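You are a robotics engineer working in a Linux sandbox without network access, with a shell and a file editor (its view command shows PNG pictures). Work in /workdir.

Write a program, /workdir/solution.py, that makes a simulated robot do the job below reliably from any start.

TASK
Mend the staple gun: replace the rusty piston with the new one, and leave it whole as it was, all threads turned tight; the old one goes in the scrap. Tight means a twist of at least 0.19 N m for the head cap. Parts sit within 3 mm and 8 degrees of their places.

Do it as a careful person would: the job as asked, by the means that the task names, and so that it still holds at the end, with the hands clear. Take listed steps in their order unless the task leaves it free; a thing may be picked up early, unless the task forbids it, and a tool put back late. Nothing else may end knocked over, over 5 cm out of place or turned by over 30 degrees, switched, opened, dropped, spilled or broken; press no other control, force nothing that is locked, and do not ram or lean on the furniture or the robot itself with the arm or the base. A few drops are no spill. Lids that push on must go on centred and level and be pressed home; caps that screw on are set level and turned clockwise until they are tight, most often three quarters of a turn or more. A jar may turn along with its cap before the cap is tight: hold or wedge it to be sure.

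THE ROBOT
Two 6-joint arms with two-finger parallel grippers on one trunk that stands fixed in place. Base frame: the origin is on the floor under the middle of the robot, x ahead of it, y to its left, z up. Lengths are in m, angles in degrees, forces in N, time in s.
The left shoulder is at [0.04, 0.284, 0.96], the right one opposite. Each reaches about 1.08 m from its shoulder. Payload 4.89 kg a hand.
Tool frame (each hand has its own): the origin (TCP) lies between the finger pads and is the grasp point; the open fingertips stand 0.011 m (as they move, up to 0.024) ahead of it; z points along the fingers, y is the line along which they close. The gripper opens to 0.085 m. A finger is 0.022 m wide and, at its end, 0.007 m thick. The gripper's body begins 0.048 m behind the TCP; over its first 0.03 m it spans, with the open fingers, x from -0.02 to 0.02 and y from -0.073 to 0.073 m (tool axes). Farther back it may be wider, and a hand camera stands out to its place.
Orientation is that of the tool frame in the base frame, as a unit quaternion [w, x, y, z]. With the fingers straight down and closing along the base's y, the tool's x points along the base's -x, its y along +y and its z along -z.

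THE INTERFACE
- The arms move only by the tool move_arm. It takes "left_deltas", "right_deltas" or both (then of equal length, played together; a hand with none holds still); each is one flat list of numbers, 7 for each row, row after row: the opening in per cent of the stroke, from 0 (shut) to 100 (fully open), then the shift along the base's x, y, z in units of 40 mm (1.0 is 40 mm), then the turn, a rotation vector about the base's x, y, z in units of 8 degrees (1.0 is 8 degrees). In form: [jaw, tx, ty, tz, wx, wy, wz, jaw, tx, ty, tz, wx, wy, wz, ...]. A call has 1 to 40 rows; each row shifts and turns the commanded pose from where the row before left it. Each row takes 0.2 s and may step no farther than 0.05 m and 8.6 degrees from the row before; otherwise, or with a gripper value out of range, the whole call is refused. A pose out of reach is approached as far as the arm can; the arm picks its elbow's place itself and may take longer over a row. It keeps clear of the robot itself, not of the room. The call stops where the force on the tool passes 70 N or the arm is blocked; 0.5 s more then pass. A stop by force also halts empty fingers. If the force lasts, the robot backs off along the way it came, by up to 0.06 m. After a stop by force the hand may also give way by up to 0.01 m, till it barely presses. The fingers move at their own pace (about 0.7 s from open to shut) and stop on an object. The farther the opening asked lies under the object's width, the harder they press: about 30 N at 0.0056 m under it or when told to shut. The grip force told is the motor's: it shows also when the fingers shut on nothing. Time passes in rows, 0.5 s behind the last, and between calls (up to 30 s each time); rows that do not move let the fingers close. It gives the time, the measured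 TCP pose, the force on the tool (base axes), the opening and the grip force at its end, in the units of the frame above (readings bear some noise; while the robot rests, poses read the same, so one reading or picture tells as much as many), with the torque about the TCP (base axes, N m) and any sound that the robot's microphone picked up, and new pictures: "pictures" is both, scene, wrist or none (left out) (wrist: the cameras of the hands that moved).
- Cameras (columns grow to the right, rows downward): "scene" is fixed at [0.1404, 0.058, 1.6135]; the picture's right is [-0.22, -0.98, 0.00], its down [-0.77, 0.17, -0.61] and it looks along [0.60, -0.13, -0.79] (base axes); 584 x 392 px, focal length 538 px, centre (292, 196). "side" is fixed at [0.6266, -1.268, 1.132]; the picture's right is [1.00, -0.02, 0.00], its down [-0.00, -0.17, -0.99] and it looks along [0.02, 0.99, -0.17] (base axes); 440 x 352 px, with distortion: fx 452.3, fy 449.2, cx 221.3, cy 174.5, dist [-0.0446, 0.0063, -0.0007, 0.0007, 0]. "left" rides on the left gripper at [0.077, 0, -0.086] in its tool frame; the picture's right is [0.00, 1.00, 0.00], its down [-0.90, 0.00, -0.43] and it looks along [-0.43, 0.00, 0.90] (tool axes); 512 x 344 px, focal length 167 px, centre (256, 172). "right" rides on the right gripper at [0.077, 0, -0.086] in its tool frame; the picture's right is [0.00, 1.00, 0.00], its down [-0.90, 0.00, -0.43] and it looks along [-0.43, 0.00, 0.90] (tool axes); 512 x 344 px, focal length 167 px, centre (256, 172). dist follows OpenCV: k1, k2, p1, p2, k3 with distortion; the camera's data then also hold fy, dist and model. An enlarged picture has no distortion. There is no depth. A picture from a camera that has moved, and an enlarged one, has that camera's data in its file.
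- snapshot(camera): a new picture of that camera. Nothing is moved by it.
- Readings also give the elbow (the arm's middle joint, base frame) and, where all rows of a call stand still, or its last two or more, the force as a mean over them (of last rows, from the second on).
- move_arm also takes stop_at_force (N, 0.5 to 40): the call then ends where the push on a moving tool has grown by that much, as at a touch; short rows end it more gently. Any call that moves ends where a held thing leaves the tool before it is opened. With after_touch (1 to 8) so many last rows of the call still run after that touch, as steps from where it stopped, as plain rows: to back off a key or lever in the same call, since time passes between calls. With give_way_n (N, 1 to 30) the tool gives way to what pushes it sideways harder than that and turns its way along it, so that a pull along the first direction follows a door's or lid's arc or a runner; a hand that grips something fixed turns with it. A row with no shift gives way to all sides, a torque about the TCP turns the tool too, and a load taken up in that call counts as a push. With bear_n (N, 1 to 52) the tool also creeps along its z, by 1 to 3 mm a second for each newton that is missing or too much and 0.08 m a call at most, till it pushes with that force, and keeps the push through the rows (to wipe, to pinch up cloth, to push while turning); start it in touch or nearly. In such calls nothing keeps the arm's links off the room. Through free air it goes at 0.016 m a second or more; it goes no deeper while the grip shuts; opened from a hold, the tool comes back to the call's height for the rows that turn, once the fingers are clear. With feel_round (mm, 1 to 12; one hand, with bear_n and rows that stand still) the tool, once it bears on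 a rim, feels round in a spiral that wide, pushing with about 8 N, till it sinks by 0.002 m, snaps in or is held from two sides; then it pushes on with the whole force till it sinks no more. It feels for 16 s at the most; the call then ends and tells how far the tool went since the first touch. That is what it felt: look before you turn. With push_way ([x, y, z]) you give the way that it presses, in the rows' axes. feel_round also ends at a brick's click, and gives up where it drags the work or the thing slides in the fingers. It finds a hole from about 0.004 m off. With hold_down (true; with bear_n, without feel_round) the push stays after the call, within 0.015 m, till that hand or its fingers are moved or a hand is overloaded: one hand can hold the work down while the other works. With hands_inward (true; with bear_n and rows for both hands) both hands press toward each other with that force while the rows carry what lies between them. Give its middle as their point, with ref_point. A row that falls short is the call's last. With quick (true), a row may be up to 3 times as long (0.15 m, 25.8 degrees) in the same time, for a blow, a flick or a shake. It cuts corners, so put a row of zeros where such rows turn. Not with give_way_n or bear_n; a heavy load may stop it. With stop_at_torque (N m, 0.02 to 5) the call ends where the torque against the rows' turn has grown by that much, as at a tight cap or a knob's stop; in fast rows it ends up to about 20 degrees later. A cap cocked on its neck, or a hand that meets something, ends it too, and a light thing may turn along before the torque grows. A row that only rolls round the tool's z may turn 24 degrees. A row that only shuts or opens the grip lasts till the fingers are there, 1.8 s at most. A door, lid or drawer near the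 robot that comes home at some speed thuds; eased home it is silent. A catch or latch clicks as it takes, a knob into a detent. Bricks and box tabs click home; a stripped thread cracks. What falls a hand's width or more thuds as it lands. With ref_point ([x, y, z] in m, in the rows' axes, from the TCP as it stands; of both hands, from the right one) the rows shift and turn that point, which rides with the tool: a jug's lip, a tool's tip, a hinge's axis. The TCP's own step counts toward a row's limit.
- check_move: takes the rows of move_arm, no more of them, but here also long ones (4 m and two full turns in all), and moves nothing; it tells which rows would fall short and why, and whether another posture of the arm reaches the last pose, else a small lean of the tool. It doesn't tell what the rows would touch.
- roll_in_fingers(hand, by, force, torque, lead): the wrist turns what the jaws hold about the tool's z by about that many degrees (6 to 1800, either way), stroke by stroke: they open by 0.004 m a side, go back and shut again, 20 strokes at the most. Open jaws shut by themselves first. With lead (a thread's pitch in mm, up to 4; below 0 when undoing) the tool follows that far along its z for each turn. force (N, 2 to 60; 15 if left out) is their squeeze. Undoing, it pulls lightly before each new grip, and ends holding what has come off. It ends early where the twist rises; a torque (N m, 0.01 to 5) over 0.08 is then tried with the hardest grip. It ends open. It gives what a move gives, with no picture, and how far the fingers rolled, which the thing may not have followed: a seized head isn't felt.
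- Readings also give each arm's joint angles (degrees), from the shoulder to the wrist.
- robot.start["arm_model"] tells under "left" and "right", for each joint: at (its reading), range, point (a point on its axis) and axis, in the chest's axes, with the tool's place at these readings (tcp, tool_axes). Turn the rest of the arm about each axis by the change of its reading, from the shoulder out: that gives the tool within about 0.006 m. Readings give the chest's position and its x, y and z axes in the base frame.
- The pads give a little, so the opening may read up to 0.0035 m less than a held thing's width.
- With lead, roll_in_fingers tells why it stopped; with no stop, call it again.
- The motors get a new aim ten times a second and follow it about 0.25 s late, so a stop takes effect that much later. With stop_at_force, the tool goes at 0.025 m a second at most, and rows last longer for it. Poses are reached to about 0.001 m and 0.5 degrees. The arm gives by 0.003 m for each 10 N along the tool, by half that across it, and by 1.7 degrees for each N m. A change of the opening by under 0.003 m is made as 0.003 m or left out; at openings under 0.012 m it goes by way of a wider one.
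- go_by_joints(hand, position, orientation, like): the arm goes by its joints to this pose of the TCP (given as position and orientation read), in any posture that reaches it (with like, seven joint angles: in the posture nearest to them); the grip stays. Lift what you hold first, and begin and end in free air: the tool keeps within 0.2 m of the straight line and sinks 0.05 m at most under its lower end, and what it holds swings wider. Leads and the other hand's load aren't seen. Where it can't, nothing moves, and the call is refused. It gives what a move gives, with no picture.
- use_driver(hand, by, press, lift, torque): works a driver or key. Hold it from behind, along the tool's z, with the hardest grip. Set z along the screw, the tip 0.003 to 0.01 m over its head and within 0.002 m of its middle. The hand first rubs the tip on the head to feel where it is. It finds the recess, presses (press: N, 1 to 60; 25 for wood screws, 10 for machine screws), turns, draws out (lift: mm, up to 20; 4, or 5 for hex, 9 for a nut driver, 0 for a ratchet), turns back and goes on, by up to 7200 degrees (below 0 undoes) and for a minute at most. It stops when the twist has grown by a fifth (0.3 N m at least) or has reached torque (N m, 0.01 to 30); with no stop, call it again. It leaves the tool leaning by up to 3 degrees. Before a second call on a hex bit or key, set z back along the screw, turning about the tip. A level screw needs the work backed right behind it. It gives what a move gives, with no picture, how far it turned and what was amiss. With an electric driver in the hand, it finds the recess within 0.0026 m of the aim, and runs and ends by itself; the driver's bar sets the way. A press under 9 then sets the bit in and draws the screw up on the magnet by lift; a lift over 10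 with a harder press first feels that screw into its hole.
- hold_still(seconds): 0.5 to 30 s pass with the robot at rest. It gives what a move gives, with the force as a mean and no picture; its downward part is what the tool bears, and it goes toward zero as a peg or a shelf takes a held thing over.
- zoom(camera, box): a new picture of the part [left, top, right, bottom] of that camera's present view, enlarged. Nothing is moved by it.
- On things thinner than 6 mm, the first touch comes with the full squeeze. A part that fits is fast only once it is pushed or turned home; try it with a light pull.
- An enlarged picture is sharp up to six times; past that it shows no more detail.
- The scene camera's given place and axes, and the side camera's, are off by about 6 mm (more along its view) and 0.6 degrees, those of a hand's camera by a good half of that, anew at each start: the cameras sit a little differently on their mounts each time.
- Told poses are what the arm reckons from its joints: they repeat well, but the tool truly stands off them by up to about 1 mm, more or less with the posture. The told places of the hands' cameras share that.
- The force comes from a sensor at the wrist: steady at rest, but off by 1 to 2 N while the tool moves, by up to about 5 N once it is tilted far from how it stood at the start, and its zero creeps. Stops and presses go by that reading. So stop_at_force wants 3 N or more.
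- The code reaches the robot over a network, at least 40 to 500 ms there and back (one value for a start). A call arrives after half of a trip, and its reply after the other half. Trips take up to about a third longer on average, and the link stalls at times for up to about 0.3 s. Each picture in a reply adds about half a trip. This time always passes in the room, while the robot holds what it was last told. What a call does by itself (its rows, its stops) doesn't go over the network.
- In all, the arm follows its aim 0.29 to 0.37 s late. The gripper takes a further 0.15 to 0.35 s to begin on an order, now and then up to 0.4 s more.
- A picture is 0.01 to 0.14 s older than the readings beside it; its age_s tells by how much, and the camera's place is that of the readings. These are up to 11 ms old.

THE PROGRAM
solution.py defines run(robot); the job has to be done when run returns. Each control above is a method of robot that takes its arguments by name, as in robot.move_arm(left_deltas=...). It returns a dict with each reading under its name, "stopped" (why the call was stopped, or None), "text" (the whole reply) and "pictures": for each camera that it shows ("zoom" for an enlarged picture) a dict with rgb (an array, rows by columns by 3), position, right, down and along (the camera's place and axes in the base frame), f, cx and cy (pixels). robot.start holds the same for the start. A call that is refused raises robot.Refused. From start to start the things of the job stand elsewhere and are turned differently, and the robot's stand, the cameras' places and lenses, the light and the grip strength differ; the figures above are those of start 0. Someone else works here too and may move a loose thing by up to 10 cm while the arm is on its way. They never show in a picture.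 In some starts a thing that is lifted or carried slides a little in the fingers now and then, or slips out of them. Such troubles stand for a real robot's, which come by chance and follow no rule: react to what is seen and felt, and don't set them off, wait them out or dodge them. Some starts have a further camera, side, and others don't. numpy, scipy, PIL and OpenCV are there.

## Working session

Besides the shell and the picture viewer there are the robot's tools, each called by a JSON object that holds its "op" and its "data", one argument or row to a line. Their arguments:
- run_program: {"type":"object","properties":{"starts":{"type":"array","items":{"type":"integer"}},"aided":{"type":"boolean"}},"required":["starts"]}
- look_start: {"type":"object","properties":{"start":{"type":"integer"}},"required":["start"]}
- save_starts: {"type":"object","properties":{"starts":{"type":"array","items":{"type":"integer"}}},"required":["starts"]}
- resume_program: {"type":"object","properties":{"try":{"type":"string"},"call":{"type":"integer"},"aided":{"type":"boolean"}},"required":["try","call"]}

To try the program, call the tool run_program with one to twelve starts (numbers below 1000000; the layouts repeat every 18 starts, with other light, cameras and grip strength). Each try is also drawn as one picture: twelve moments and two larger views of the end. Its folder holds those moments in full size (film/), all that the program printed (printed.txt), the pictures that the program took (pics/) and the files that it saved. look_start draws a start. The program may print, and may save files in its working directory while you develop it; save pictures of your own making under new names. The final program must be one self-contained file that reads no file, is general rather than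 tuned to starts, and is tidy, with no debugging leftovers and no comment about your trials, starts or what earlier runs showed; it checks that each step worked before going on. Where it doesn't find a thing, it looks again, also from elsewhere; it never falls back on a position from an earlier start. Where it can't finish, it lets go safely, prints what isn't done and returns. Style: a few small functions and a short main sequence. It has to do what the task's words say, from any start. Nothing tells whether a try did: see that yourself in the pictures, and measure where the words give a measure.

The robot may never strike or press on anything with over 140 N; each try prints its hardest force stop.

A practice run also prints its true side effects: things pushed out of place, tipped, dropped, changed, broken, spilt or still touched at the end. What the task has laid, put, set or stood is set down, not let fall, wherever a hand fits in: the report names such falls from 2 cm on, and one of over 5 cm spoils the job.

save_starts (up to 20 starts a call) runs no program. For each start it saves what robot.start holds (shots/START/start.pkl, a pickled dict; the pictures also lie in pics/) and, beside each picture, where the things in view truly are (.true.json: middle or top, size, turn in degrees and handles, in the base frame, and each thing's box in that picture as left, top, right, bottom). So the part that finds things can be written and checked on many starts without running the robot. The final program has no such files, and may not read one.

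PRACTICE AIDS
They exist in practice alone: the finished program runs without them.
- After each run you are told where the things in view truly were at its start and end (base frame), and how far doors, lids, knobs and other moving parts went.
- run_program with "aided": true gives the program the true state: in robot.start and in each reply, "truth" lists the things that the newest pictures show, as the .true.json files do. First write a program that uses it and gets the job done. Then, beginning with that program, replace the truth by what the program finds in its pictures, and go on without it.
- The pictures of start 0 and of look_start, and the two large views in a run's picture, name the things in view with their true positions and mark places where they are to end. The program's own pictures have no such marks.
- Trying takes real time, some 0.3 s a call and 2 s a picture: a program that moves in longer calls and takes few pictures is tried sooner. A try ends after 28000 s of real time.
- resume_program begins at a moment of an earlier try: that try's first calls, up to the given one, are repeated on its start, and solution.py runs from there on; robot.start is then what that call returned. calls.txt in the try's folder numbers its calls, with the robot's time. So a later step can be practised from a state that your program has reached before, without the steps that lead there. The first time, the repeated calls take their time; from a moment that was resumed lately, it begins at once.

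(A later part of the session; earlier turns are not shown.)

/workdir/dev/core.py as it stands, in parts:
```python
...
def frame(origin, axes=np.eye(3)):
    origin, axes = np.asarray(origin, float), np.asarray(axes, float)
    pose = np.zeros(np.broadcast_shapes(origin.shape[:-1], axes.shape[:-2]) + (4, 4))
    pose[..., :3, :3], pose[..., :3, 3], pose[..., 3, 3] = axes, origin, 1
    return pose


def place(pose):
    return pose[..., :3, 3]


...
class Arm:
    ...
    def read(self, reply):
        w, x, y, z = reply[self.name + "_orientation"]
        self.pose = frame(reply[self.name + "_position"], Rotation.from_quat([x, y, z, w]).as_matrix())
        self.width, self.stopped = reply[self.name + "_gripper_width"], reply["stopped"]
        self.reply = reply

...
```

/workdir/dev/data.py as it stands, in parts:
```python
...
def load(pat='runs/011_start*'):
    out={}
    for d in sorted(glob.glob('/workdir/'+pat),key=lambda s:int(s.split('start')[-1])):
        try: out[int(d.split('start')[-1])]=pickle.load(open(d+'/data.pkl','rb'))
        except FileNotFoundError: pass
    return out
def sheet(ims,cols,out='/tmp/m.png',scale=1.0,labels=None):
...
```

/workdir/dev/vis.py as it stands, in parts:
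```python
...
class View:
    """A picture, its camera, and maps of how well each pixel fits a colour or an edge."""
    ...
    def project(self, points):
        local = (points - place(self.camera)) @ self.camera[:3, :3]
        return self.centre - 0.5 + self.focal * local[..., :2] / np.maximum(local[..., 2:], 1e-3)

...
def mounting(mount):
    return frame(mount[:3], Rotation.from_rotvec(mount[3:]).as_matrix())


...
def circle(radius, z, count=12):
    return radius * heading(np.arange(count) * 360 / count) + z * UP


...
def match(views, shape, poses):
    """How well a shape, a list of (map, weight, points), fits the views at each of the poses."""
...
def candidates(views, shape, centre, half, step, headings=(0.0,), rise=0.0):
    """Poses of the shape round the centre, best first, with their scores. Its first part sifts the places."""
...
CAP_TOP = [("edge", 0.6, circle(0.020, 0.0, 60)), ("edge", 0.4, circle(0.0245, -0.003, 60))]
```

```bash
cd /workdir; ls; ls dev runs | head -80; cat dev/core.py
```

```text
dev
mont.py
pics
runs
shots
solution.py
start0
dev:
core.py
data.py
e.py
lib0.py
vis.py
vis0.py

runs:
002_start0
003_start0
004_start0
005_start0
006_start0
007_start0
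008_start0
009_start0
010_start0
011_start0
011_start1
011_start13
011_start15
011_start17
011_start2
011_start4
011_start5
011_start6
011_start7
011_start8
011_start9
import cv2
import numpy as np
from scipy import ndimage, optimize
from scipy.spatial.transform import Rotation

UP = np.array([0.0, 0.0, 1.0])
STROKE = 0.085
UPPER_ARM, FOREARM, WRIST_OFFSET, WRIST_LINK, TOOL = 0.425, 0.392, 0.134, 0.100, 0.242
CAMERA_PLACE = np.array([0.077, 0.0, -0.086])


def unit(v):
    return v / np.linalg.norm(v, axis=-1, keepdims=True)


def heading(degrees):
    a = np.radians(degrees)
    return np.stack([np.cos(a), np.sin(a), np.zeros_like(a)], -1)


def turn(axis, degrees):
    return Rotation.from_rotvec(np.multiply.outer(degrees, axis), degrees=True).as_matrix()


def frame(origin, axes=np.eye(3)):
    origin, axes = np.asarray(origin, float), np.asarray(axes, float)
    pose = np.zeros(np.broadcast_shapes(origin.shape[:-1], axes.shape[:-2]) + (4, 4))
    pose[..., :3, :3], pose[..., :3, 3], pose[..., 3, 3] = axes, origin, 1
    return pose


def place(pose):
    return pose[..., :3, 3]


def shifted(pose, shift):
    return frame(place(pose) + shift, pose[..., :3, :3])


class Arm:
    def __init__(self, robot, name):
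        self.robot, self.name = robot, name
        self.side = 1 if name == "right" else -1
        self.base = np.add(robot.start["chest position"], robot.start["arm_model"][name]["point"][0])
        self.read(robot.start)
        self.aim, self.jaw = self.pose, STROKE

    def read(self, reply):
        w, x, y, z = reply[self.name + "_orientation"]
        self.pose = frame(reply[self.name + "_position"], Rotation.from_quat([x, y, z, w]).as_matrix())
        self.width, self.stopped = reply[self.name + "_gripper_width"], reply["stopped"]
        self.reply = reply

    def wrist(self, point, along):
        centre = point - TOOL * along - self.base
        radius = np.maximum(np.hypot(centre[..., 0], centre[..., 1]), WRIST_OFFSET)
        swing = np.degrees(np.arctan2(centre[..., 1], centre[..., 0]) - self.side * np.arcsin(WRIST_OFFSET / radius))
        across = heading(swing + 90)
        return centre + self.base, across, unit(np.cross(along, across))

    def pose_at(self, point, spin=0.0, along=-UP):
        point, along = np.broadcast_arrays(np.asarray(point, float), along)
        link = self.wrist(point, along)[2]
        a = np.radians(spin)[..., None]
        x = -link * np.cos(a) - np.cross(along, link) * np.sin(a)
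        return frame(point, np.stack([x, np.cross(along, x), np.broadcast_to(along, x.shape)], -1))

    def spin(self, pose):
        link = self.wrist(place(pose), pose[..., :3, 2])[2]
        return np.degrees(np.arctan2((link * pose[..., :3, 1]).sum(-1), -(link * pose[..., :3, 0]).sum(-1)))

    def line(self, start, end, step=0.04, angle=8.0):
        spins = self.spin(start), self.spin(end)
        lean = np.degrees(np.arccos(np.clip(start[:3, 2] @ end[:3, 2], -1, 1)))
        count = 1 + int(max(np.linalg.norm(place(end) - place(start)) / step, (lean + abs(spins[1] - spins[0])) / angle))
        while True:
            t = np.linspace(0, 1, count + 1)
            mix = lambda a, b: np.multiply.outer(1 - t, a) + np.multiply.outer(t, b)
            poses = self.pose_at(mix(place(start), place(end)), mix(*spins), unit(mix(start[:3, 2], end[:3, 2])))
            if np.degrees(Rotation.from_matrix(poses[1:, :3, :3] @ poses[:-1, :3, :3].transpose(0, 2, 1)).magnitude()).max() <= angle:
                return poses[1:]
            count += 1

    def follow(self, poses, **options):
        for first in range(0, len(poses), 40):
            path = np.concatenate([[self.aim], poses[first:first + 40]])
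            turns = Rotation.from_matrix(path[1:, :3, :3] @ path[:-1, :3, :3].transpose(0, 2, 1)).as_rotvec(degrees=True)
            rows = np.c_[np.full(len(turns), 100 * self.jaw / STROKE), np.diff(place(path), axis=0) / 0.04, turns / 8]
            self.read(self.robot.move_arm(**{self.name + "_deltas": rows.ravel().tolist()}, **options))
            self.aim = self.pose if self.stopped else path[-1]
            if self.stopped:
                return False
        return True

    def move(self, pose, step=0.04, angle=8.0, **options):
        return self.follow(self.line(self.aim, pose, step, angle), **options)
```

```bash
cd /workdir; cat dev/vis.py; cat dev/data.py; cat dev/e.py; nproc; free -g
```

```text
# ---------------------------------------------------------------- seeing

# Log red/green and log green/blue against the table's, their spread, and the range of log brightness.
COLOURS = {
    "table": (0.0, 0.0, 0.05, -0.3, 0.35),
    "grey": (-0.17, -0.13, 0.07, -0.7, 9.0),
    "paper": (-0.13, -0.055, 0.07, 0.3, 9.0),
    "yellow": (-0.03, 0.7, 0.25, -0.2, 9.0),
    "wood": (0.11, 0.24, 0.09, 0.0, 9.0),
    "green": (-0.5, 0.0, 0.16, -1.0, 9.0),
    "blue": (-0.6, -0.62, 0.3, -1.2, 9.0),
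    "red": (0.65, 0.1, 0.2, -1.2, 9.0),
    "rust": (0.45, 0.45, 0.17, -1.6, 0.6),
    "dark": (0.0, 0.0, 9.0, -9.0, -0.6),
}


class View:
    """A picture, its camera, and maps of how well each pixel fits a colour or an edge."""

    def __init__(self, picture, mount=np.zeros(6), tint=(0.19, 0.11)):
        self.rgb = picture["rgb"].astype(np.float32)
        self.focal, self.centre = picture["f"], np.array([picture["cx"], picture["cy"]])
        self.told = frame(picture["position"], np.stack([picture[k] for k in ("right", "down", "along")], 1))
        self.log = np.log(cv2.GaussianBlur(self.rgb, (0, 0), 0.8) + 8)
        self.adjust(mount, tint)

    def adjust(self, mount, tint):
        self.camera = self.told @ mounting(mount)
        self.chroma = self.log[..., :2] - self.log[..., 1:] - np.float32(tint)
        on_table = self.log[..., 1][np.linalg.norm(self.chroma, axis=2) < 0.04]
        self.light = self.log[..., 1] - np.float32(np.median(on_table) if on_table.size > 2000 else 4.7)
        self.maps = {}

    def map(self, kind):
        if kind not in self.maps:
            if kind == "edge":
                slope = np.hypot(*(ndimage.gaussian_filter(self.log, (1.5, 1.5, 0), order) for order in ((1, 0, 0), (0, 1, 0))))
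                slope = slope.mean(2)
                self.maps[kind] = slope / (slope + 0.02)
            elif kind == "ridge":
                self.maps[kind] = np.tanh(3 * (self.light - cv2.GaussianBlur(self.light, (0, 0), 6)))
            else:
                *chroma, spread, low, high = COLOURS[kind]
                miss = np.linalg.norm(self.chroma - np.float32(chroma), axis=2) / spread
                outside = np.maximum(np.maximum(low - self.light, self.light - high), 0) / 0.12
                self.maps[kind] = np.exp(-(miss ** 2 + outside ** 2) / 2)
        return self.maps[kind]

    def project(self, points):
        local = (points - place(self.camera)) @ self.camera[:3, :3]
        return self.centre - 0.5 + self.focal * local[..., :2] / np.maximum(local[..., 2:], 1e-3)

    def sample(self, image, points):
        """The image's values where the points appear; zero outside the picture."""
        pixels = self.project(points).reshape(-1, 2).astype(np.float32)
        padded = np.pad(pixels, ((0, -len(pixels) % 2048), (0, 0))).reshape(-1, 2048, 2)
        values = cv2.remap(image, padded, None, cv2.INTER_LINEAR).reshape(-1, *image.shape[2:])
        return values[:len(pixels)].reshape(points.shape[:-1] + image.shape[2:])


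def mounting(mount):
    return frame(mount[:3], Rotation.from_rotvec(mount[3:]).as_matrix())


def lattice(*ticks):
    return np.stack(np.meshgrid(*ticks, indexing="ij"), -1).reshape(-1, len(ticks)).astype(float)


def square(half, step):
    ticks = np.arange(-round(half / step), round(half / step) + 1) * step
    return lattice(ticks, ticks, 0)


def circle(radius, z, count=12):
    return radius * heading(np.arange(count) * 360 / count) + z * UP


def outline(half_x, half_y, z, middle=0.0, count=7):
    along = np.linspace(-0.85, 0.85, count)
    return np.r_[lattice(along, [-1, 1], 0), lattice([-1, 1], along, 0)] * [half_x, half_y, 0] + [middle, 0, z]


def arc(radius, x, count=9):
    """The upper half of a ring round a lying piston's axis."""
    angles = np.radians(np.linspace(-75, 75, count))
    return np.c_[np.full(count, x), radius * np.sin(angles), radius * np.cos(angles)]


def carry(poses, points):
    return points @ np.swapaxes(poses[..., :3, :3], -1, -2) + place(poses)[..., None, :]


def match(views, shape, poses):
    """How well a shape, a list of (map, weight, points), fits the views at each of the poses."""
    total = 0.0
    for kind, weight, points in shape:
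        points = carry(poses, points)
        total = total + weight * np.mean([view.sample(view.map(kind), points).mean(-1) for view in views], 0)
    return total


def climb(score, start, steps, halvings=5):
    """Pattern search for the highest score near the start."""
    best, steps = np.array(start, float), np.array(steps, float)
    moves = lattice(*[(0, -1, 1, -2, 2) if step else (0,) for step in steps])
    for _ in range(halvings + 25):
        tries = best + moves * steps
        scores = score(tries)
        best = tries[scores.argmax()]
        if np.abs(moves[scores.argmax()]).max() < 2:
            steps, halvings = steps / 2, halvings - 1
            if halvings == 0:
                break
    return best, scores.max()


def standing(values):
    """Poses from rows of x, y, z and heading."""
    return frame(values[..., :3], turn(UP, values[..., 3]))


def candidates(views, shape, centre, half, step, headings=(0.0,), rise=0.0):
    """Poses of the shape round the centre, best first, with their scores. Its first part sifts the places."""
    spots = centre + square(half, step)
    spots = spots[np.argsort(-match(views, shape[:1], frame(spots)))[:600]]
    tries = np.c_[np.repeat(spots, len(headings), 0), np.tile(headings, len(spots))]
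    scores = match(views, shape, standing(tries))
    swing = (headings[1] - headings[0]) / 2 if len(headings) > 1 else 0
    found = []
    while len(found) < 4 and len(tries):
        best, score = climb(lambda v: match(views, shape, standing(v)), tries[scores.argmax()], [step / 2, step / 2, rise, swing])
        found.append((standing(best), score))
        others = np.linalg.norm(tries[:, :2] - tries[scores.argmax(), :2], axis=1) > 4 * step
        tries, scores = tries[others], scores[others]
    return sorted(found, key=lambda pair: -pair[1])


def sheet_points(across, up):
    """Points of the leaflet's leaning face; its origin lies on the table under the face's middle."""
    return lattice(across, up) @ np.array([[1, 0, 0], [0, 0.452, 0.892]]) - [0, 0.067, 0]


GUN = [("green", 0.6, np.r_[circle(0.018, 0.08, 6), circle(0.018, 0.11, 6)]),
       ("green", -0.6, circle(0.06, 0.1)),
       ("grey", 0.25, circle(0.015, 0.192, 6)),
       ("grey", 0.25, lattice(np.linspace(0.05, 0.15, 5), [-0.012, 0.012], 0.115)),
       ("grey", 0.3, outline(0.109, 0.039, 0.008, 0.0735)),
       ("grey", -0.3, outline(0.119, 0.049, 0.004, 0.0735))]
TRAY = [("yellow", 0.4, square(0.03, 0.03) + 0.01 * UP),
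        ("yellow", 0.6, outline(0.071, 0.056, 0.028)),
        ("yellow", -0.8, outline(0.081, 0.066, 0.028))]
HOLDER = [("wood", 0.4, circle(0.016, 0.078, 8)),
          ("wood", 0.4, outline(0.025, 0.025, 0.078, count=4)),
          ("wood", -0.5, outline(0.032, 0.032, 0.078, count=4)),
          ("dark", 0.3, circle(0.002, 0.078, 4))]
HOLE = [("dark", 0.5, circle(0.005, 0.078, 24)),
        ("wood", 0.2, circle(0.008, 0.078, 24)),
        ("edge", 0.3, circle(0.0065, 0.078, 48))]
LEAFLET = [("paper", 0.3, sheet_points(np.linspace(-0.04, 0.04, 5), np.linspace(0.11, 0.19, 5))),
           ("paper", 0.4, sheet_points(np.linspace(-0.2, 0.2, 15), [0.007, 0.025])),
           ("paper", -0.4, sheet_points(np.linspace(-0.2, 0.2, 15), [-0.009])),
           ("paper", 0.3, sheet_points([-0.203, 0.203], np.linspace(0.02, 0.28, 8))),
           ("paper", -0.3, sheet_points([-0.22, 0.22], np.linspace(0.02, 0.28, 8)))]
CAP_TOP = [("edge", 0.6, circle(0.020, 0.0, 60)), ("edge", 0.4, circle(0.0245, -0.003, 60))]
import pickle,glob,numpy as np,cv2
def load(pat='runs/011_start*'):
    out={}
    for d in sorted(glob.glob('/workdir/'+pat),key=lambda s:int(s.split('start')[-1])):
        try: out[int(d.split('start')[-1])]=pickle.load(open(d+'/data.pkl','rb'))
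        except FileNotFoundError: pass
    return out
def sheet(ims,cols,out='/tmp/m.png',scale=1.0,labels=None):
    ims=[np.ascontiguousarray(np.clip(i,0,255).astype('u1')) for i in ims]
    ims=[cv2.cvtColor(i,cv2.COLOR_GRAY2RGB) if i.ndim==2 else i for i in ims]
    if scale!=1: ims=[cv2.resize(i,None,fx=scale,fy=scale,interpolation=cv2.INTER_AREA if scale<1 else cv2.INTER_CUBIC) for i in ims]
    h=max(i.shape[0] for i in ims);w=max(i.shape[1] for i in ims);rows=(len(ims)+cols-1)//cols
    M=np.zeros((h*rows,w*cols,3),'u1')
    for k,i in enumerate(ims):
        if labels: cv2.putText(i,str(labels[k]),(3,14),0,0.5,(0,255,0),1)
        M[(k//cols)*h:(k//cols)*h+i.shape[0],(k%cols)*w:(k%cols)*w+i.shape[1]]=i
    cv2.imwrite(out,M[...,::-1])
import json
def zoom(arm,pt,z):
    R=arm.pose[:3,:3];c=place(arm.pose)+R@CAMERA_PLACE;d=(np.array(pt)-c)@R
    x,y,zz=d[1],d@[-0.903,0,-0.43],d@[-0.43,0,0.903]
    u,v=np.clip(256+166.8*x/zz,256/z,512-256/z),np.clip(172+166.8*y/zz,172/z,344-172/z)
    return arm.robot.zoom(camera=arm.name,box=[float(u-256/z),float(v-172/z),float(u+256/z),float(v+172/z)])
def run(robot):
    import pickle
    np.set_printoptions(suppress=True,precision=4)
    T={t['name']:t for t in robot.start['truth']}
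    cap=np.array(T['head cap']['centre'])+[0,0,0.025]
    arms=sorted([Arm(robot,'left'),Arm(robot,'right')],key=lambda a:np.linalg.norm(a.base-cap))
    a,b=arms
    D=[]
    def keep(tag,r,arm):
        for t in r.get('truth',[]): T[t['name']]=t
        for n,p in r['pictures'].items(): D.append((tag,n,p,arm.pose.copy(),arm.name,r.get('truth')))
    keep('start',robot.start,a)
    b.move(b.pose_at([0.38,-0.56*b.side,1.2]));print(b.stopped,b.spin(b.pose),b.reply[b.name+'_joint angles'])
    out=unit((cap-a.base)*[1,1,0]);ac=np.cross(UP,out)
    for k in (-1,0,1):
        p=cap-0.05*out+0.14*k*ac;p[2]=1.17
        a.move(a.pose_at(p),pictures='wrist');keep('survey',a.reply,a);print(a.stopped,place(a.pose)-p)
        keep('survey2',zoom(a,[cap[0],cap[1],0.74],2),a)
    for sp,h,dx in ((0,0.04,0),(-120,0.04,0),(120,0.04,0),(0,0.09,0.05),(0,0.09,-0.05)):
        a.move(a.pose_at(cap+h*UP+dx*ac,sp),angle=20 if dx==0 and sp!=0 else 8);print(a.stopped,a.spin(a.pose),a.reply[a.name+'_joint angles'])
        keep('cap',zoom(a,cap,4),a)
    for n,h,z in (('piston holder',0.039,4),('new piston',0,3)):
        if n not in T: continue
        q=np.array(T[n]['centre'])+h*UP
        pose=a.pose_at([q[0],q[1],0.98]);pose=shifted(pose,-0.077*pose[:3,0])
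        a.move(pose);keep(n,zoom(a,q,z+1),a);print(a.stopped,place(a.pose)-place(pose))
    pickle.dump((D,T),open('data.pkl','wb'))
2
               total        used        free      shared  buff/cache   available
Mem:               3           0           3           0           0           3
Swap:              0           0           0
```

View /workdir/start0/pics/000_scene.png

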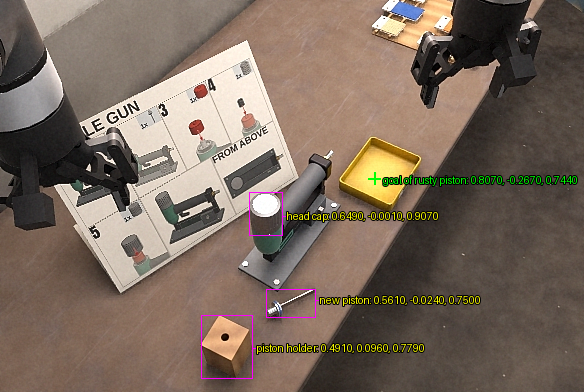

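```bash
cd /workdir; python3 - <<'E'
import json,glob
for s in range(18):
    T={}
    for f in glob.glob(f'shots/{s}/pics/*.true.json'):
        d=json.load(open(f))
        d=d if isinstance(d,list) else d.get('things',d)
        for t in d: T[t['name']]=t
    if s==0:
        for k,t in T.items(): print(t)
    def f(n):
        for k,t in T.items():
            if n in k: 
                c=t.get('centre') or t.get('middle') or t.get('top')
                return '%s(%.3f %.3f %s)'%(n[:4],c[0],c[1],t.get('turn',t.get('yaw')))
        return n[:4]+'?'
    print(s,f('head cap'),f('holder'),f('new piston'),f('scrap'),f('leaflet'))
E
```

```text
{'name': 'new piston', 'centre': [0.561, -0.024, 0.75], 'size': [0.027, 0.027, 0.098], 'yaw': 20.0, 'tilt': 83, 'foot_top_z': [0.728, 0.772], 'box': [165, 129, 193, 142]}
{'name': 'head cap', 'centre': [0.649, -0.001, 0.907], 'size': [0.052, 0.051, 0.05], 'yaw': -45.0, 'tilt': 0, 'foot_top_z': [0.882, 0.932], 'box': [151, 175, 183, 203]}
{'name': 'scrap', 'top': [0.807, -0.267, 0.744], 'size': [0.144, 0.114], 'yaw': -44.0}
{'name': 'piston holder', 'centre': [0.491, 0.096, 0.779], 'size': [0.056, 0.056, 0.078], 'yaw': -39.0, 'tilt': 0, 'foot_top_z': [0.74, 0.818], 'box': [194, 96, 230, 130]}
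0 head(0.649 -0.001 -45.0) hold(0.491 0.096 -39.0) new (0.561 -0.024 20.0) scra(0.807 -0.267 -44.0) leaf?
1 head(0.508 -0.360 -90.0) hold(0.626 -0.207 -76.0) new (0.433 -0.258 -35.0) scra(0.537 -0.747 -62.0) leaf?
2 head(0.720 0.140 -45.0) hold(0.532 0.201 -83.0) new (0.670 0.285 113.0) scra(0.989 -0.082 -45.0) leaf?
3 head(0.649 -0.001 -45.0) hold(0.641 0.200 -37.0) new (0.742 0.083 -171.0) scra(0.887 -0.270 -12.0) leaf(0.860 0.248 -58.0)
4 head(0.649 -0.001 -45.0) hold(0.602 0.187 -77.0) new (0.672 -0.125 -99.0) scra(0.815 -0.230 -57.0) leaf?
5 head(0.649 -0.001 -45.0) hold(0.484 0.128 -15.0) new (0.454 0.097 42.0) scra(0.867 -0.255 -43.0) leaf?
6 head(0.649 0.140 -45.0) hold? new (0.666 0.235 122.0) scra(0.860 -0.124 -21.0) leaf?
7 head(0.408 0.190 -90.0) hold? new (0.508 0.193 -20.0) scra(0.419 -0.198 -65.0) leaf(0.734 0.148 -99.0)
8 head(0.720 -0.001 -45.0) hold(0.530 0.075 -73.0) new (0.719 -0.133 165.0) scra(0.890 -0.257 -68.0) leaf?
9 head(0.458 -0.410 -90.0) hold(0.481 -0.308 -98.0) new (0.384 -0.182 146.0) scra(0.480 -0.796 -62.0) leaf(0.639 -0.420 -88.0)
10 head(0.508 -0.360 -90.0) hold? new (0.473 -0.208 -102.0) scra(0.458 -0.695 -66.0) leaf?
11 head(0.558 -0.310 -90.0) hold(0.466 -0.222 -121.0) new (0.573 -0.128 89.0) scra(0.533 -0.663 -120.0) leaf?
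12 head(0.684 -0.037 -45.0) hold(0.589 0.075 -24.0) new (0.595 -0.083 81.0) scra(0.952 -0.319 -48.0) leaf?
13 head(0.649 0.069 -45.0) hold(0.566 0.250 -39.0) new (0.687 0.124 90.0) scra(0.839 -0.170 -49.0) leaf?
14 head(0.720 -0.001 -45.0) hold(0.597 0.047 -65.0) new (0.754 0.110 71.0) scra(0.952 -0.260 -48.0) leaf?
15 head(0.649 -0.001 -45.0) hold(0.504 0.120 -7.0) new (0.500 0.078 69.0) scra(0.910 -0.157 -54.0) leaf?
16 head(0.458 -0.310 -90.0) hold(0.507 -0.118 -63.0) new (0.441 -0.192 86.0) scra(0.494 -0.612 -95.0) leaf?
17 head(0.408 -0.410 -90.0) hold? new (0.332 -0.291 -62.0) scra(0.397 -0.710 -94.0) leaf(0.723 -0.596 -72.0)
```

```bash
cd /workdir; cat > /tmp/v1.py <<'E'
import sys; sys.path.insert(0,'/workdir/dev')
from data import *
A=load()
ims=[];lab=[]
for s,(D,T) in A.items():
    for d in D:
        if d[0]=='new piston': ims.append(d[2]['rgb']);lab.append(s)
print(ims[0].shape)
sheet(ims,3,scale=0.8,labels=lab)
ims=[];lab=[]
for s,(D,T) in A.items():
    c=[d for d in D if d[0]=='cap']
    ims.append(c[s%3][2]['rgb']);lab.append(s)
sheet(ims,3,out='/tmp/m2.png',scale=0.8,labels=lab)
E
python3 /tmp/v1.py
```

```text
(344, 512, 3)
```

View /tmp/m.png

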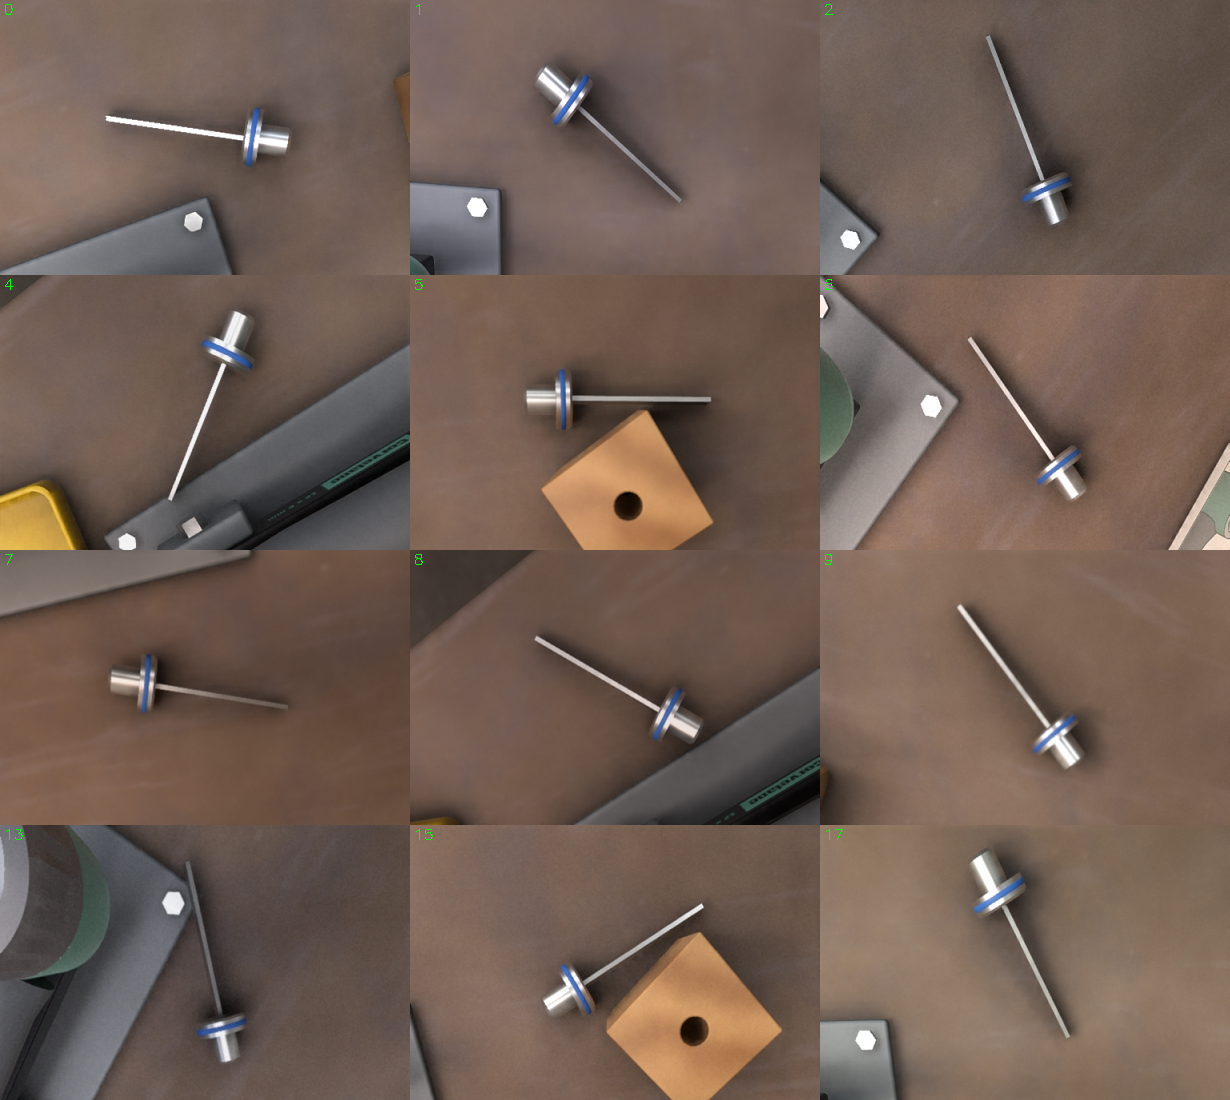

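View /tmp/m2.png

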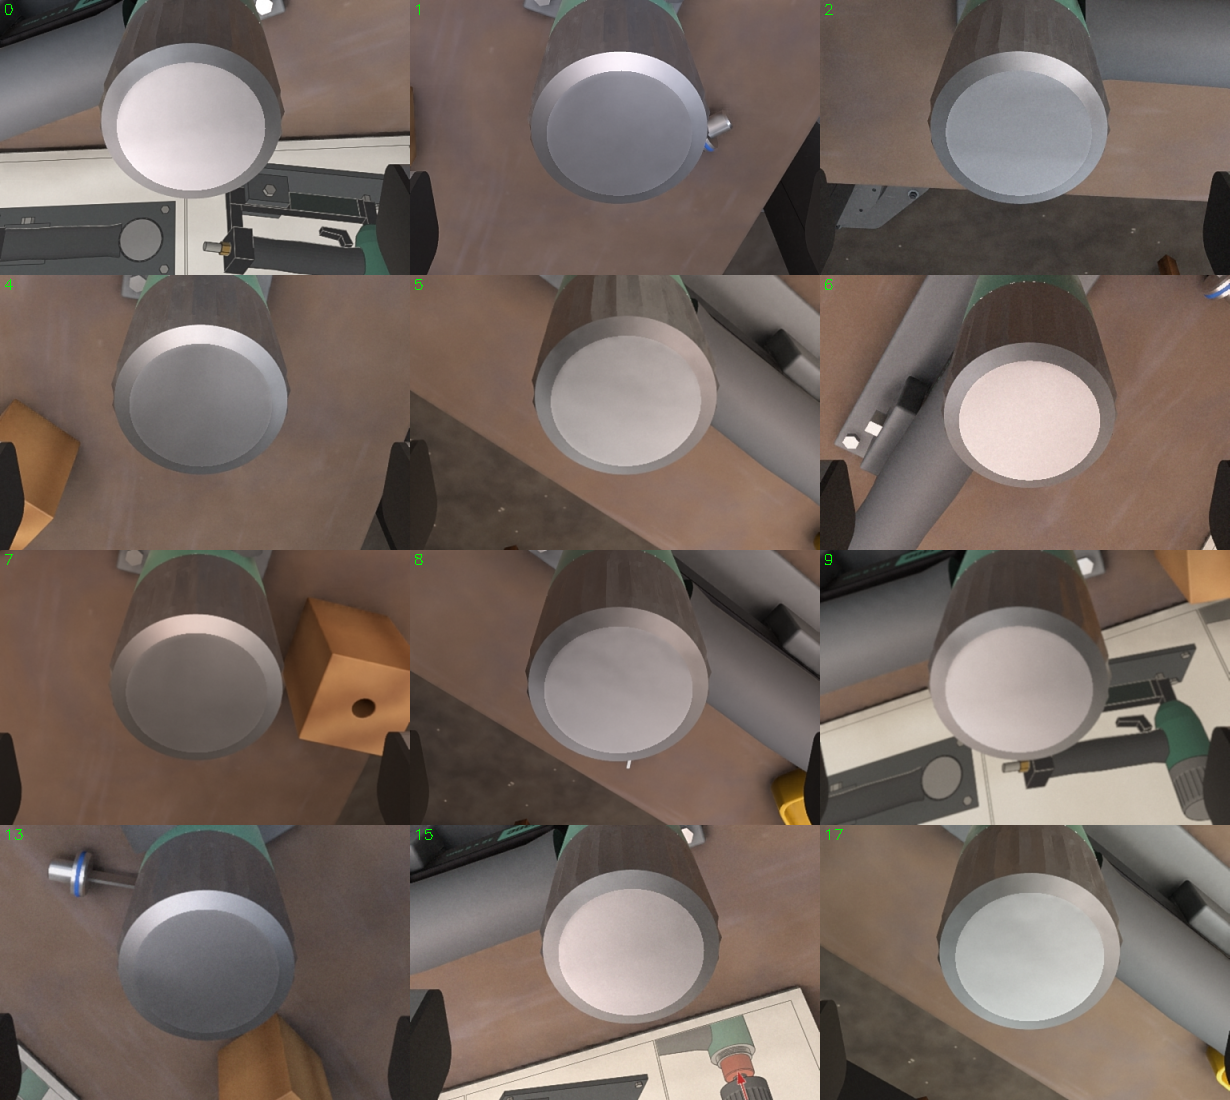

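```bash
cd /workdir; cat > dev/off.py <<'E'
import sys,time; sys.path.insert(0,'/workdir/dev')
from data import *
exec(open('/workdir/dev/core.py').read()); exec(open('/workdir/dev/vis.py').read())
np.set_printoptions(suppress=True,precision=3,linewidth=160)
def draw(view,pts,col=(255,0,255),im=None,r=1):
    im=view.rgb.clip(0,255).astype('u1').copy() if im is None else im
    for u,v in view.project(np.asarray(pts).reshape(-1,3)):
        if abs(u)<5000 and abs(v)<5000: cv2.circle(im,(int(round(u*16)),int(round(v*16))),int(r*16),col,-1,cv2.LINE_AA,4)
    return im
E
cat > /tmp/v2.py <<'E'
exec(open('/workdir/dev/off.py').read())
A=load()
for s,(D,T) in A.items():
    cap=np.array(T['head cap']['centre'])+[0,0,0.025]
    out=[]
    for d in [d for d in D if d[0]=='cap'][:3]:
        v=View(d[2])
        p,sc=candidates([v],CAP_TOP,cap,0.012,0.001,rise=0.002)[0]
        def f(x):
            return np.array([match([v],[("edge",.5,circle(0.020,0,90)),("edge",.5,circle(r[3],r[4],90))],frame(r[:3])) for r in x])
        res=optimize.minimize(lambda r:-f([r/1000])[0],np.r_[place(p),0.0245,-0.003]*1000,method='Nelder-Mead',options=dict(initial_simplex=np.r_[place(p),0.0245,-0.003]*1000+np.r_[np.zeros((1,5)),np.eye(5)*0.3],xatol=0.01))
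        out.append('%.2f %.2f %.2f %.2f|'%(sc,-res.fun,*res.x[3:]))
    print(s,*out)
E
python3 /tmp/v2.py
```

```text
0 0.79 0.80 24.53 -2.14| 0.68 0.71 24.56 -2.18| 0.69 0.72 24.53 -2.11|
1 0.71 0.74 24.56 -2.09| 0.67 0.69 24.53 -2.12| 0.75 0.77 24.52 -2.01|
2 0.79 0.80 24.48 -2.03| 0.65 0.68 24.58 -2.21| 0.69 0.73 24.53 -2.07|
4 0.75 0.77 24.50 -2.05| 0.66 0.69 24.57 -2.21| 0.70 0.73 24.52 -2.06|
5 0.78 0.80 24.56 -2.11| 0.65 0.67 24.54 -2.16| 0.69 0.72 24.51 -2.06|
6 0.78 0.79 24.49 -2.09| 0.62 0.66 24.63 -2.16| 0.70 0.74 24.54 -2.02|
7 0.72 0.74 24.54 -2.16| 0.65 0.68 24.59 -2.25| 0.71 0.74 24.52 -2.17|
8 0.77 0.80 24.53 -2.09| 0.66 0.70 24.58 -2.17| 0.70 0.73 24.55 -2.14|
9 0.75 0.77 24.59 -2.06| 0.65 0.67 24.60 -2.27| 0.67 0.69 24.52 -2.10|
13 0.79 0.80 24.47 -2.10| 0.63 0.66 24.60 -2.27| 0.69 0.73 24.57 -2.07|
15 0.75 0.77 24.51 -1.95| 0.67 0.70 24.58 -2.12| 0.71 0.75 24.53 -2.04|
17 0.76 0.78 24.56 -2.11| 0.66 0.70 24.55 -2.17| 0.70 0.74 24.49 -2.05|
```

```bash
cd /workdir; sed -i 's/circle(0.0245, -0.003, 60)/circle(0.02454, -0.0021, 60)/' dev/vis.py; cat > /tmp/v3.py <<'E'
exec(open('/workdir/dev/off.py').read())
A=load()
def calibrate(views,centres,top):
    told=np.array([v.told for v in views])
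    seen=np.linalg.inv(told)@frame(centres)
    def misses(x):
        apart=place(told@mounting(x[:6])@seen)-np.r_[x[6:],top]
        return np.r_[apart.ravel()/0.00015,x[:3]/0.004,x[3:6]/0.007]
    r=optimize.least_squares(misses,np.r_[np.zeros(6),centres[0,:2]],x_scale=0.001)
    return r.x[:6],np.r_[r.x[6:],top],np.abs(r.fun[:-6]).max()*0.15
M={}
for s,(D,T) in A.items():
    cap=np.array(T['head cap']['centre'])+[0,0,0.025]
    vs=[View(d[2]) for d in D if d[0]=='cap']
    t=time.time()
    F=[candidates([v],CAP_TOP,cap+[.005,-.004,0],0.02,0.001,rise=0.002) for v in vs]
    C=np.array([place(f[0][0]) for f in F])
    m,c,res=calibrate(vs,C,0.932)
    m2,c2,res2=calibrate(vs[:4],C[:4],0.932)
    m3,c3,res3=calibrate(vs[:3],C[:3],0.932)
    M[s]=m
    print(s,m[:3]*1000,np.degrees(m[3:]),(c-cap)*1000,'%.2f'%res,'|',(c2-c)[:2]*1000,(c3-c)[:2]*1000,np.degrees(m2-m)[3:],'%.2f %.2f %.1fs'%(min(f[0][1] for f in F),max(f[-1][1] for f in F),time.time()-t))
pickle.dump(M,open('/workdir/dev/mounts.pkl','wb'))
E
python3 /tmp/v3.py
```

```text
0 [4.291 1.285 2.722] [-0.126 -0.236  0.095] [ 0.003 -0.259  0.   ] 0.24 | [-0.011  0.025] [-0.001  0.002] [ 0.152  0.12  -0.109] 0.70 0.42 0.3s
1 [-2.613  0.474 -0.362] [0.185 0.545 0.004] [-0.297  0.18   0.   ] 0.31 | [0.016 0.023] [0.026 0.007] [-0.245 -0.241  0.034] 0.68 0.44 0.3s
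2 [ 0.987 -0.229 -0.234] [-0.218  0.081 -0.427] [-0.403  0.047  0.   ] 0.22 | [0.006 0.026] [0.029 0.038] [-0.077 -0.019  0.083] 0.67 0.46 0.3s
4 [ 0.608  0.201 -3.121] [-0.034  0.104  0.016] [ 0.938 -0.061  0.   ] 0.23 | [-0.012  0.032] [ 0.022 -0.012] [-0.005 -0.053 -0.05 ] 0.68 0.68 0.3s
5 [-3.176  2.756  4.638] [-0.053 -0.015  0.424] [-0.369 -0.742  0.   ] 0.31 | [-0.003  0.013] [ 0.033 -0.052] [ 0.17   0.128 -0.119] 0.67 0.45 0.3s
6 [-1.224 -4.816 -5.504] [-0.345 -0.019  0.035] [-0.055  0.036  0.   ] 0.17 | [0.036 0.042] [0.043 0.03 ] [ 0.174  0.206 -0.151] 0.65 0.51 0.3s
7 [ 1.703 -4.055 -4.317] [-0.453  0.138  0.033] [0.331 0.279 0.   ] 0.23 | [0.02  0.022] [0.027 0.   ] [ 0.156  0.247 -0.126] 0.67 0.43 0.3s
8 [ 0.042 -2.107  2.587] [-0.262 -0.42  -0.236] [-0.346 -0.753  0.   ] 0.15 | [-0.014  0.033] [0.009 0.011] [ 0.113  0.115 -0.065] 0.69 0.39 0.3s
9 [ 1.488 -0.868  2.463] [0.152 0.106 0.191] [-0.157  0.077  0.   ] 0.27 | [0.005 0.012] [ 0.002 -0.067] [ 0.045  0.014 -0.057] 0.66 0.47 0.3s
13 [ 0.672 -3.171 -0.181] [-0.028 -0.344 -0.493] [-0.49   0.012  0.   ] 0.25 | [0.031 0.057] [0.033 0.039] [-0.035  0.117  0.073] 0.65 0.43 0.3s
15 [-4.834  1.952  0.318] [0.196 0.037 0.305] [-0.176 -0.178  0.   ] 0.26 | [-0.016  0.027] [ 0.015 -0.037] [-0.003  0.02   0.015] 0.69 0.40 0.3s
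17 [-2.246 -0.205  3.407] [-0.388  0.01  -0.039] [-0.591  0.331  0.   ] 0.16 | [-0.003 -0.004] [ 0.013 -0.008] [ 0.187  0.091 -0.137] 0.67 0.39 0.3s
```

```bash
cd /workdir; cat > /tmp/v4.py <<'E'
exec(open('/workdir/dev/off.py').read())
A=load();M=pickle.load(open('/workdir/dev/mounts.pkl','rb'))
ims=[];lab=[]
for s in (0,2,7,13):
    D,T=A[s]
    for tag in ('survey','survey2'):
        v=View([d for d in D if d[0]==tag][2 if s%2 else 0][2],M[s])
        ims.append(v.rgb);lab.append((s,tag))
    v=View([d for d in D if d[0]=='survey'][2 if s%2 else 0][2],M[s])
    ims.append(v.chroma[...,1]*200+60);lab.append('GB')
sheet(ims,3,scale=0.9,labels=lab)
E
python3 /tmp/v4.py
```

```text
(no output)
```

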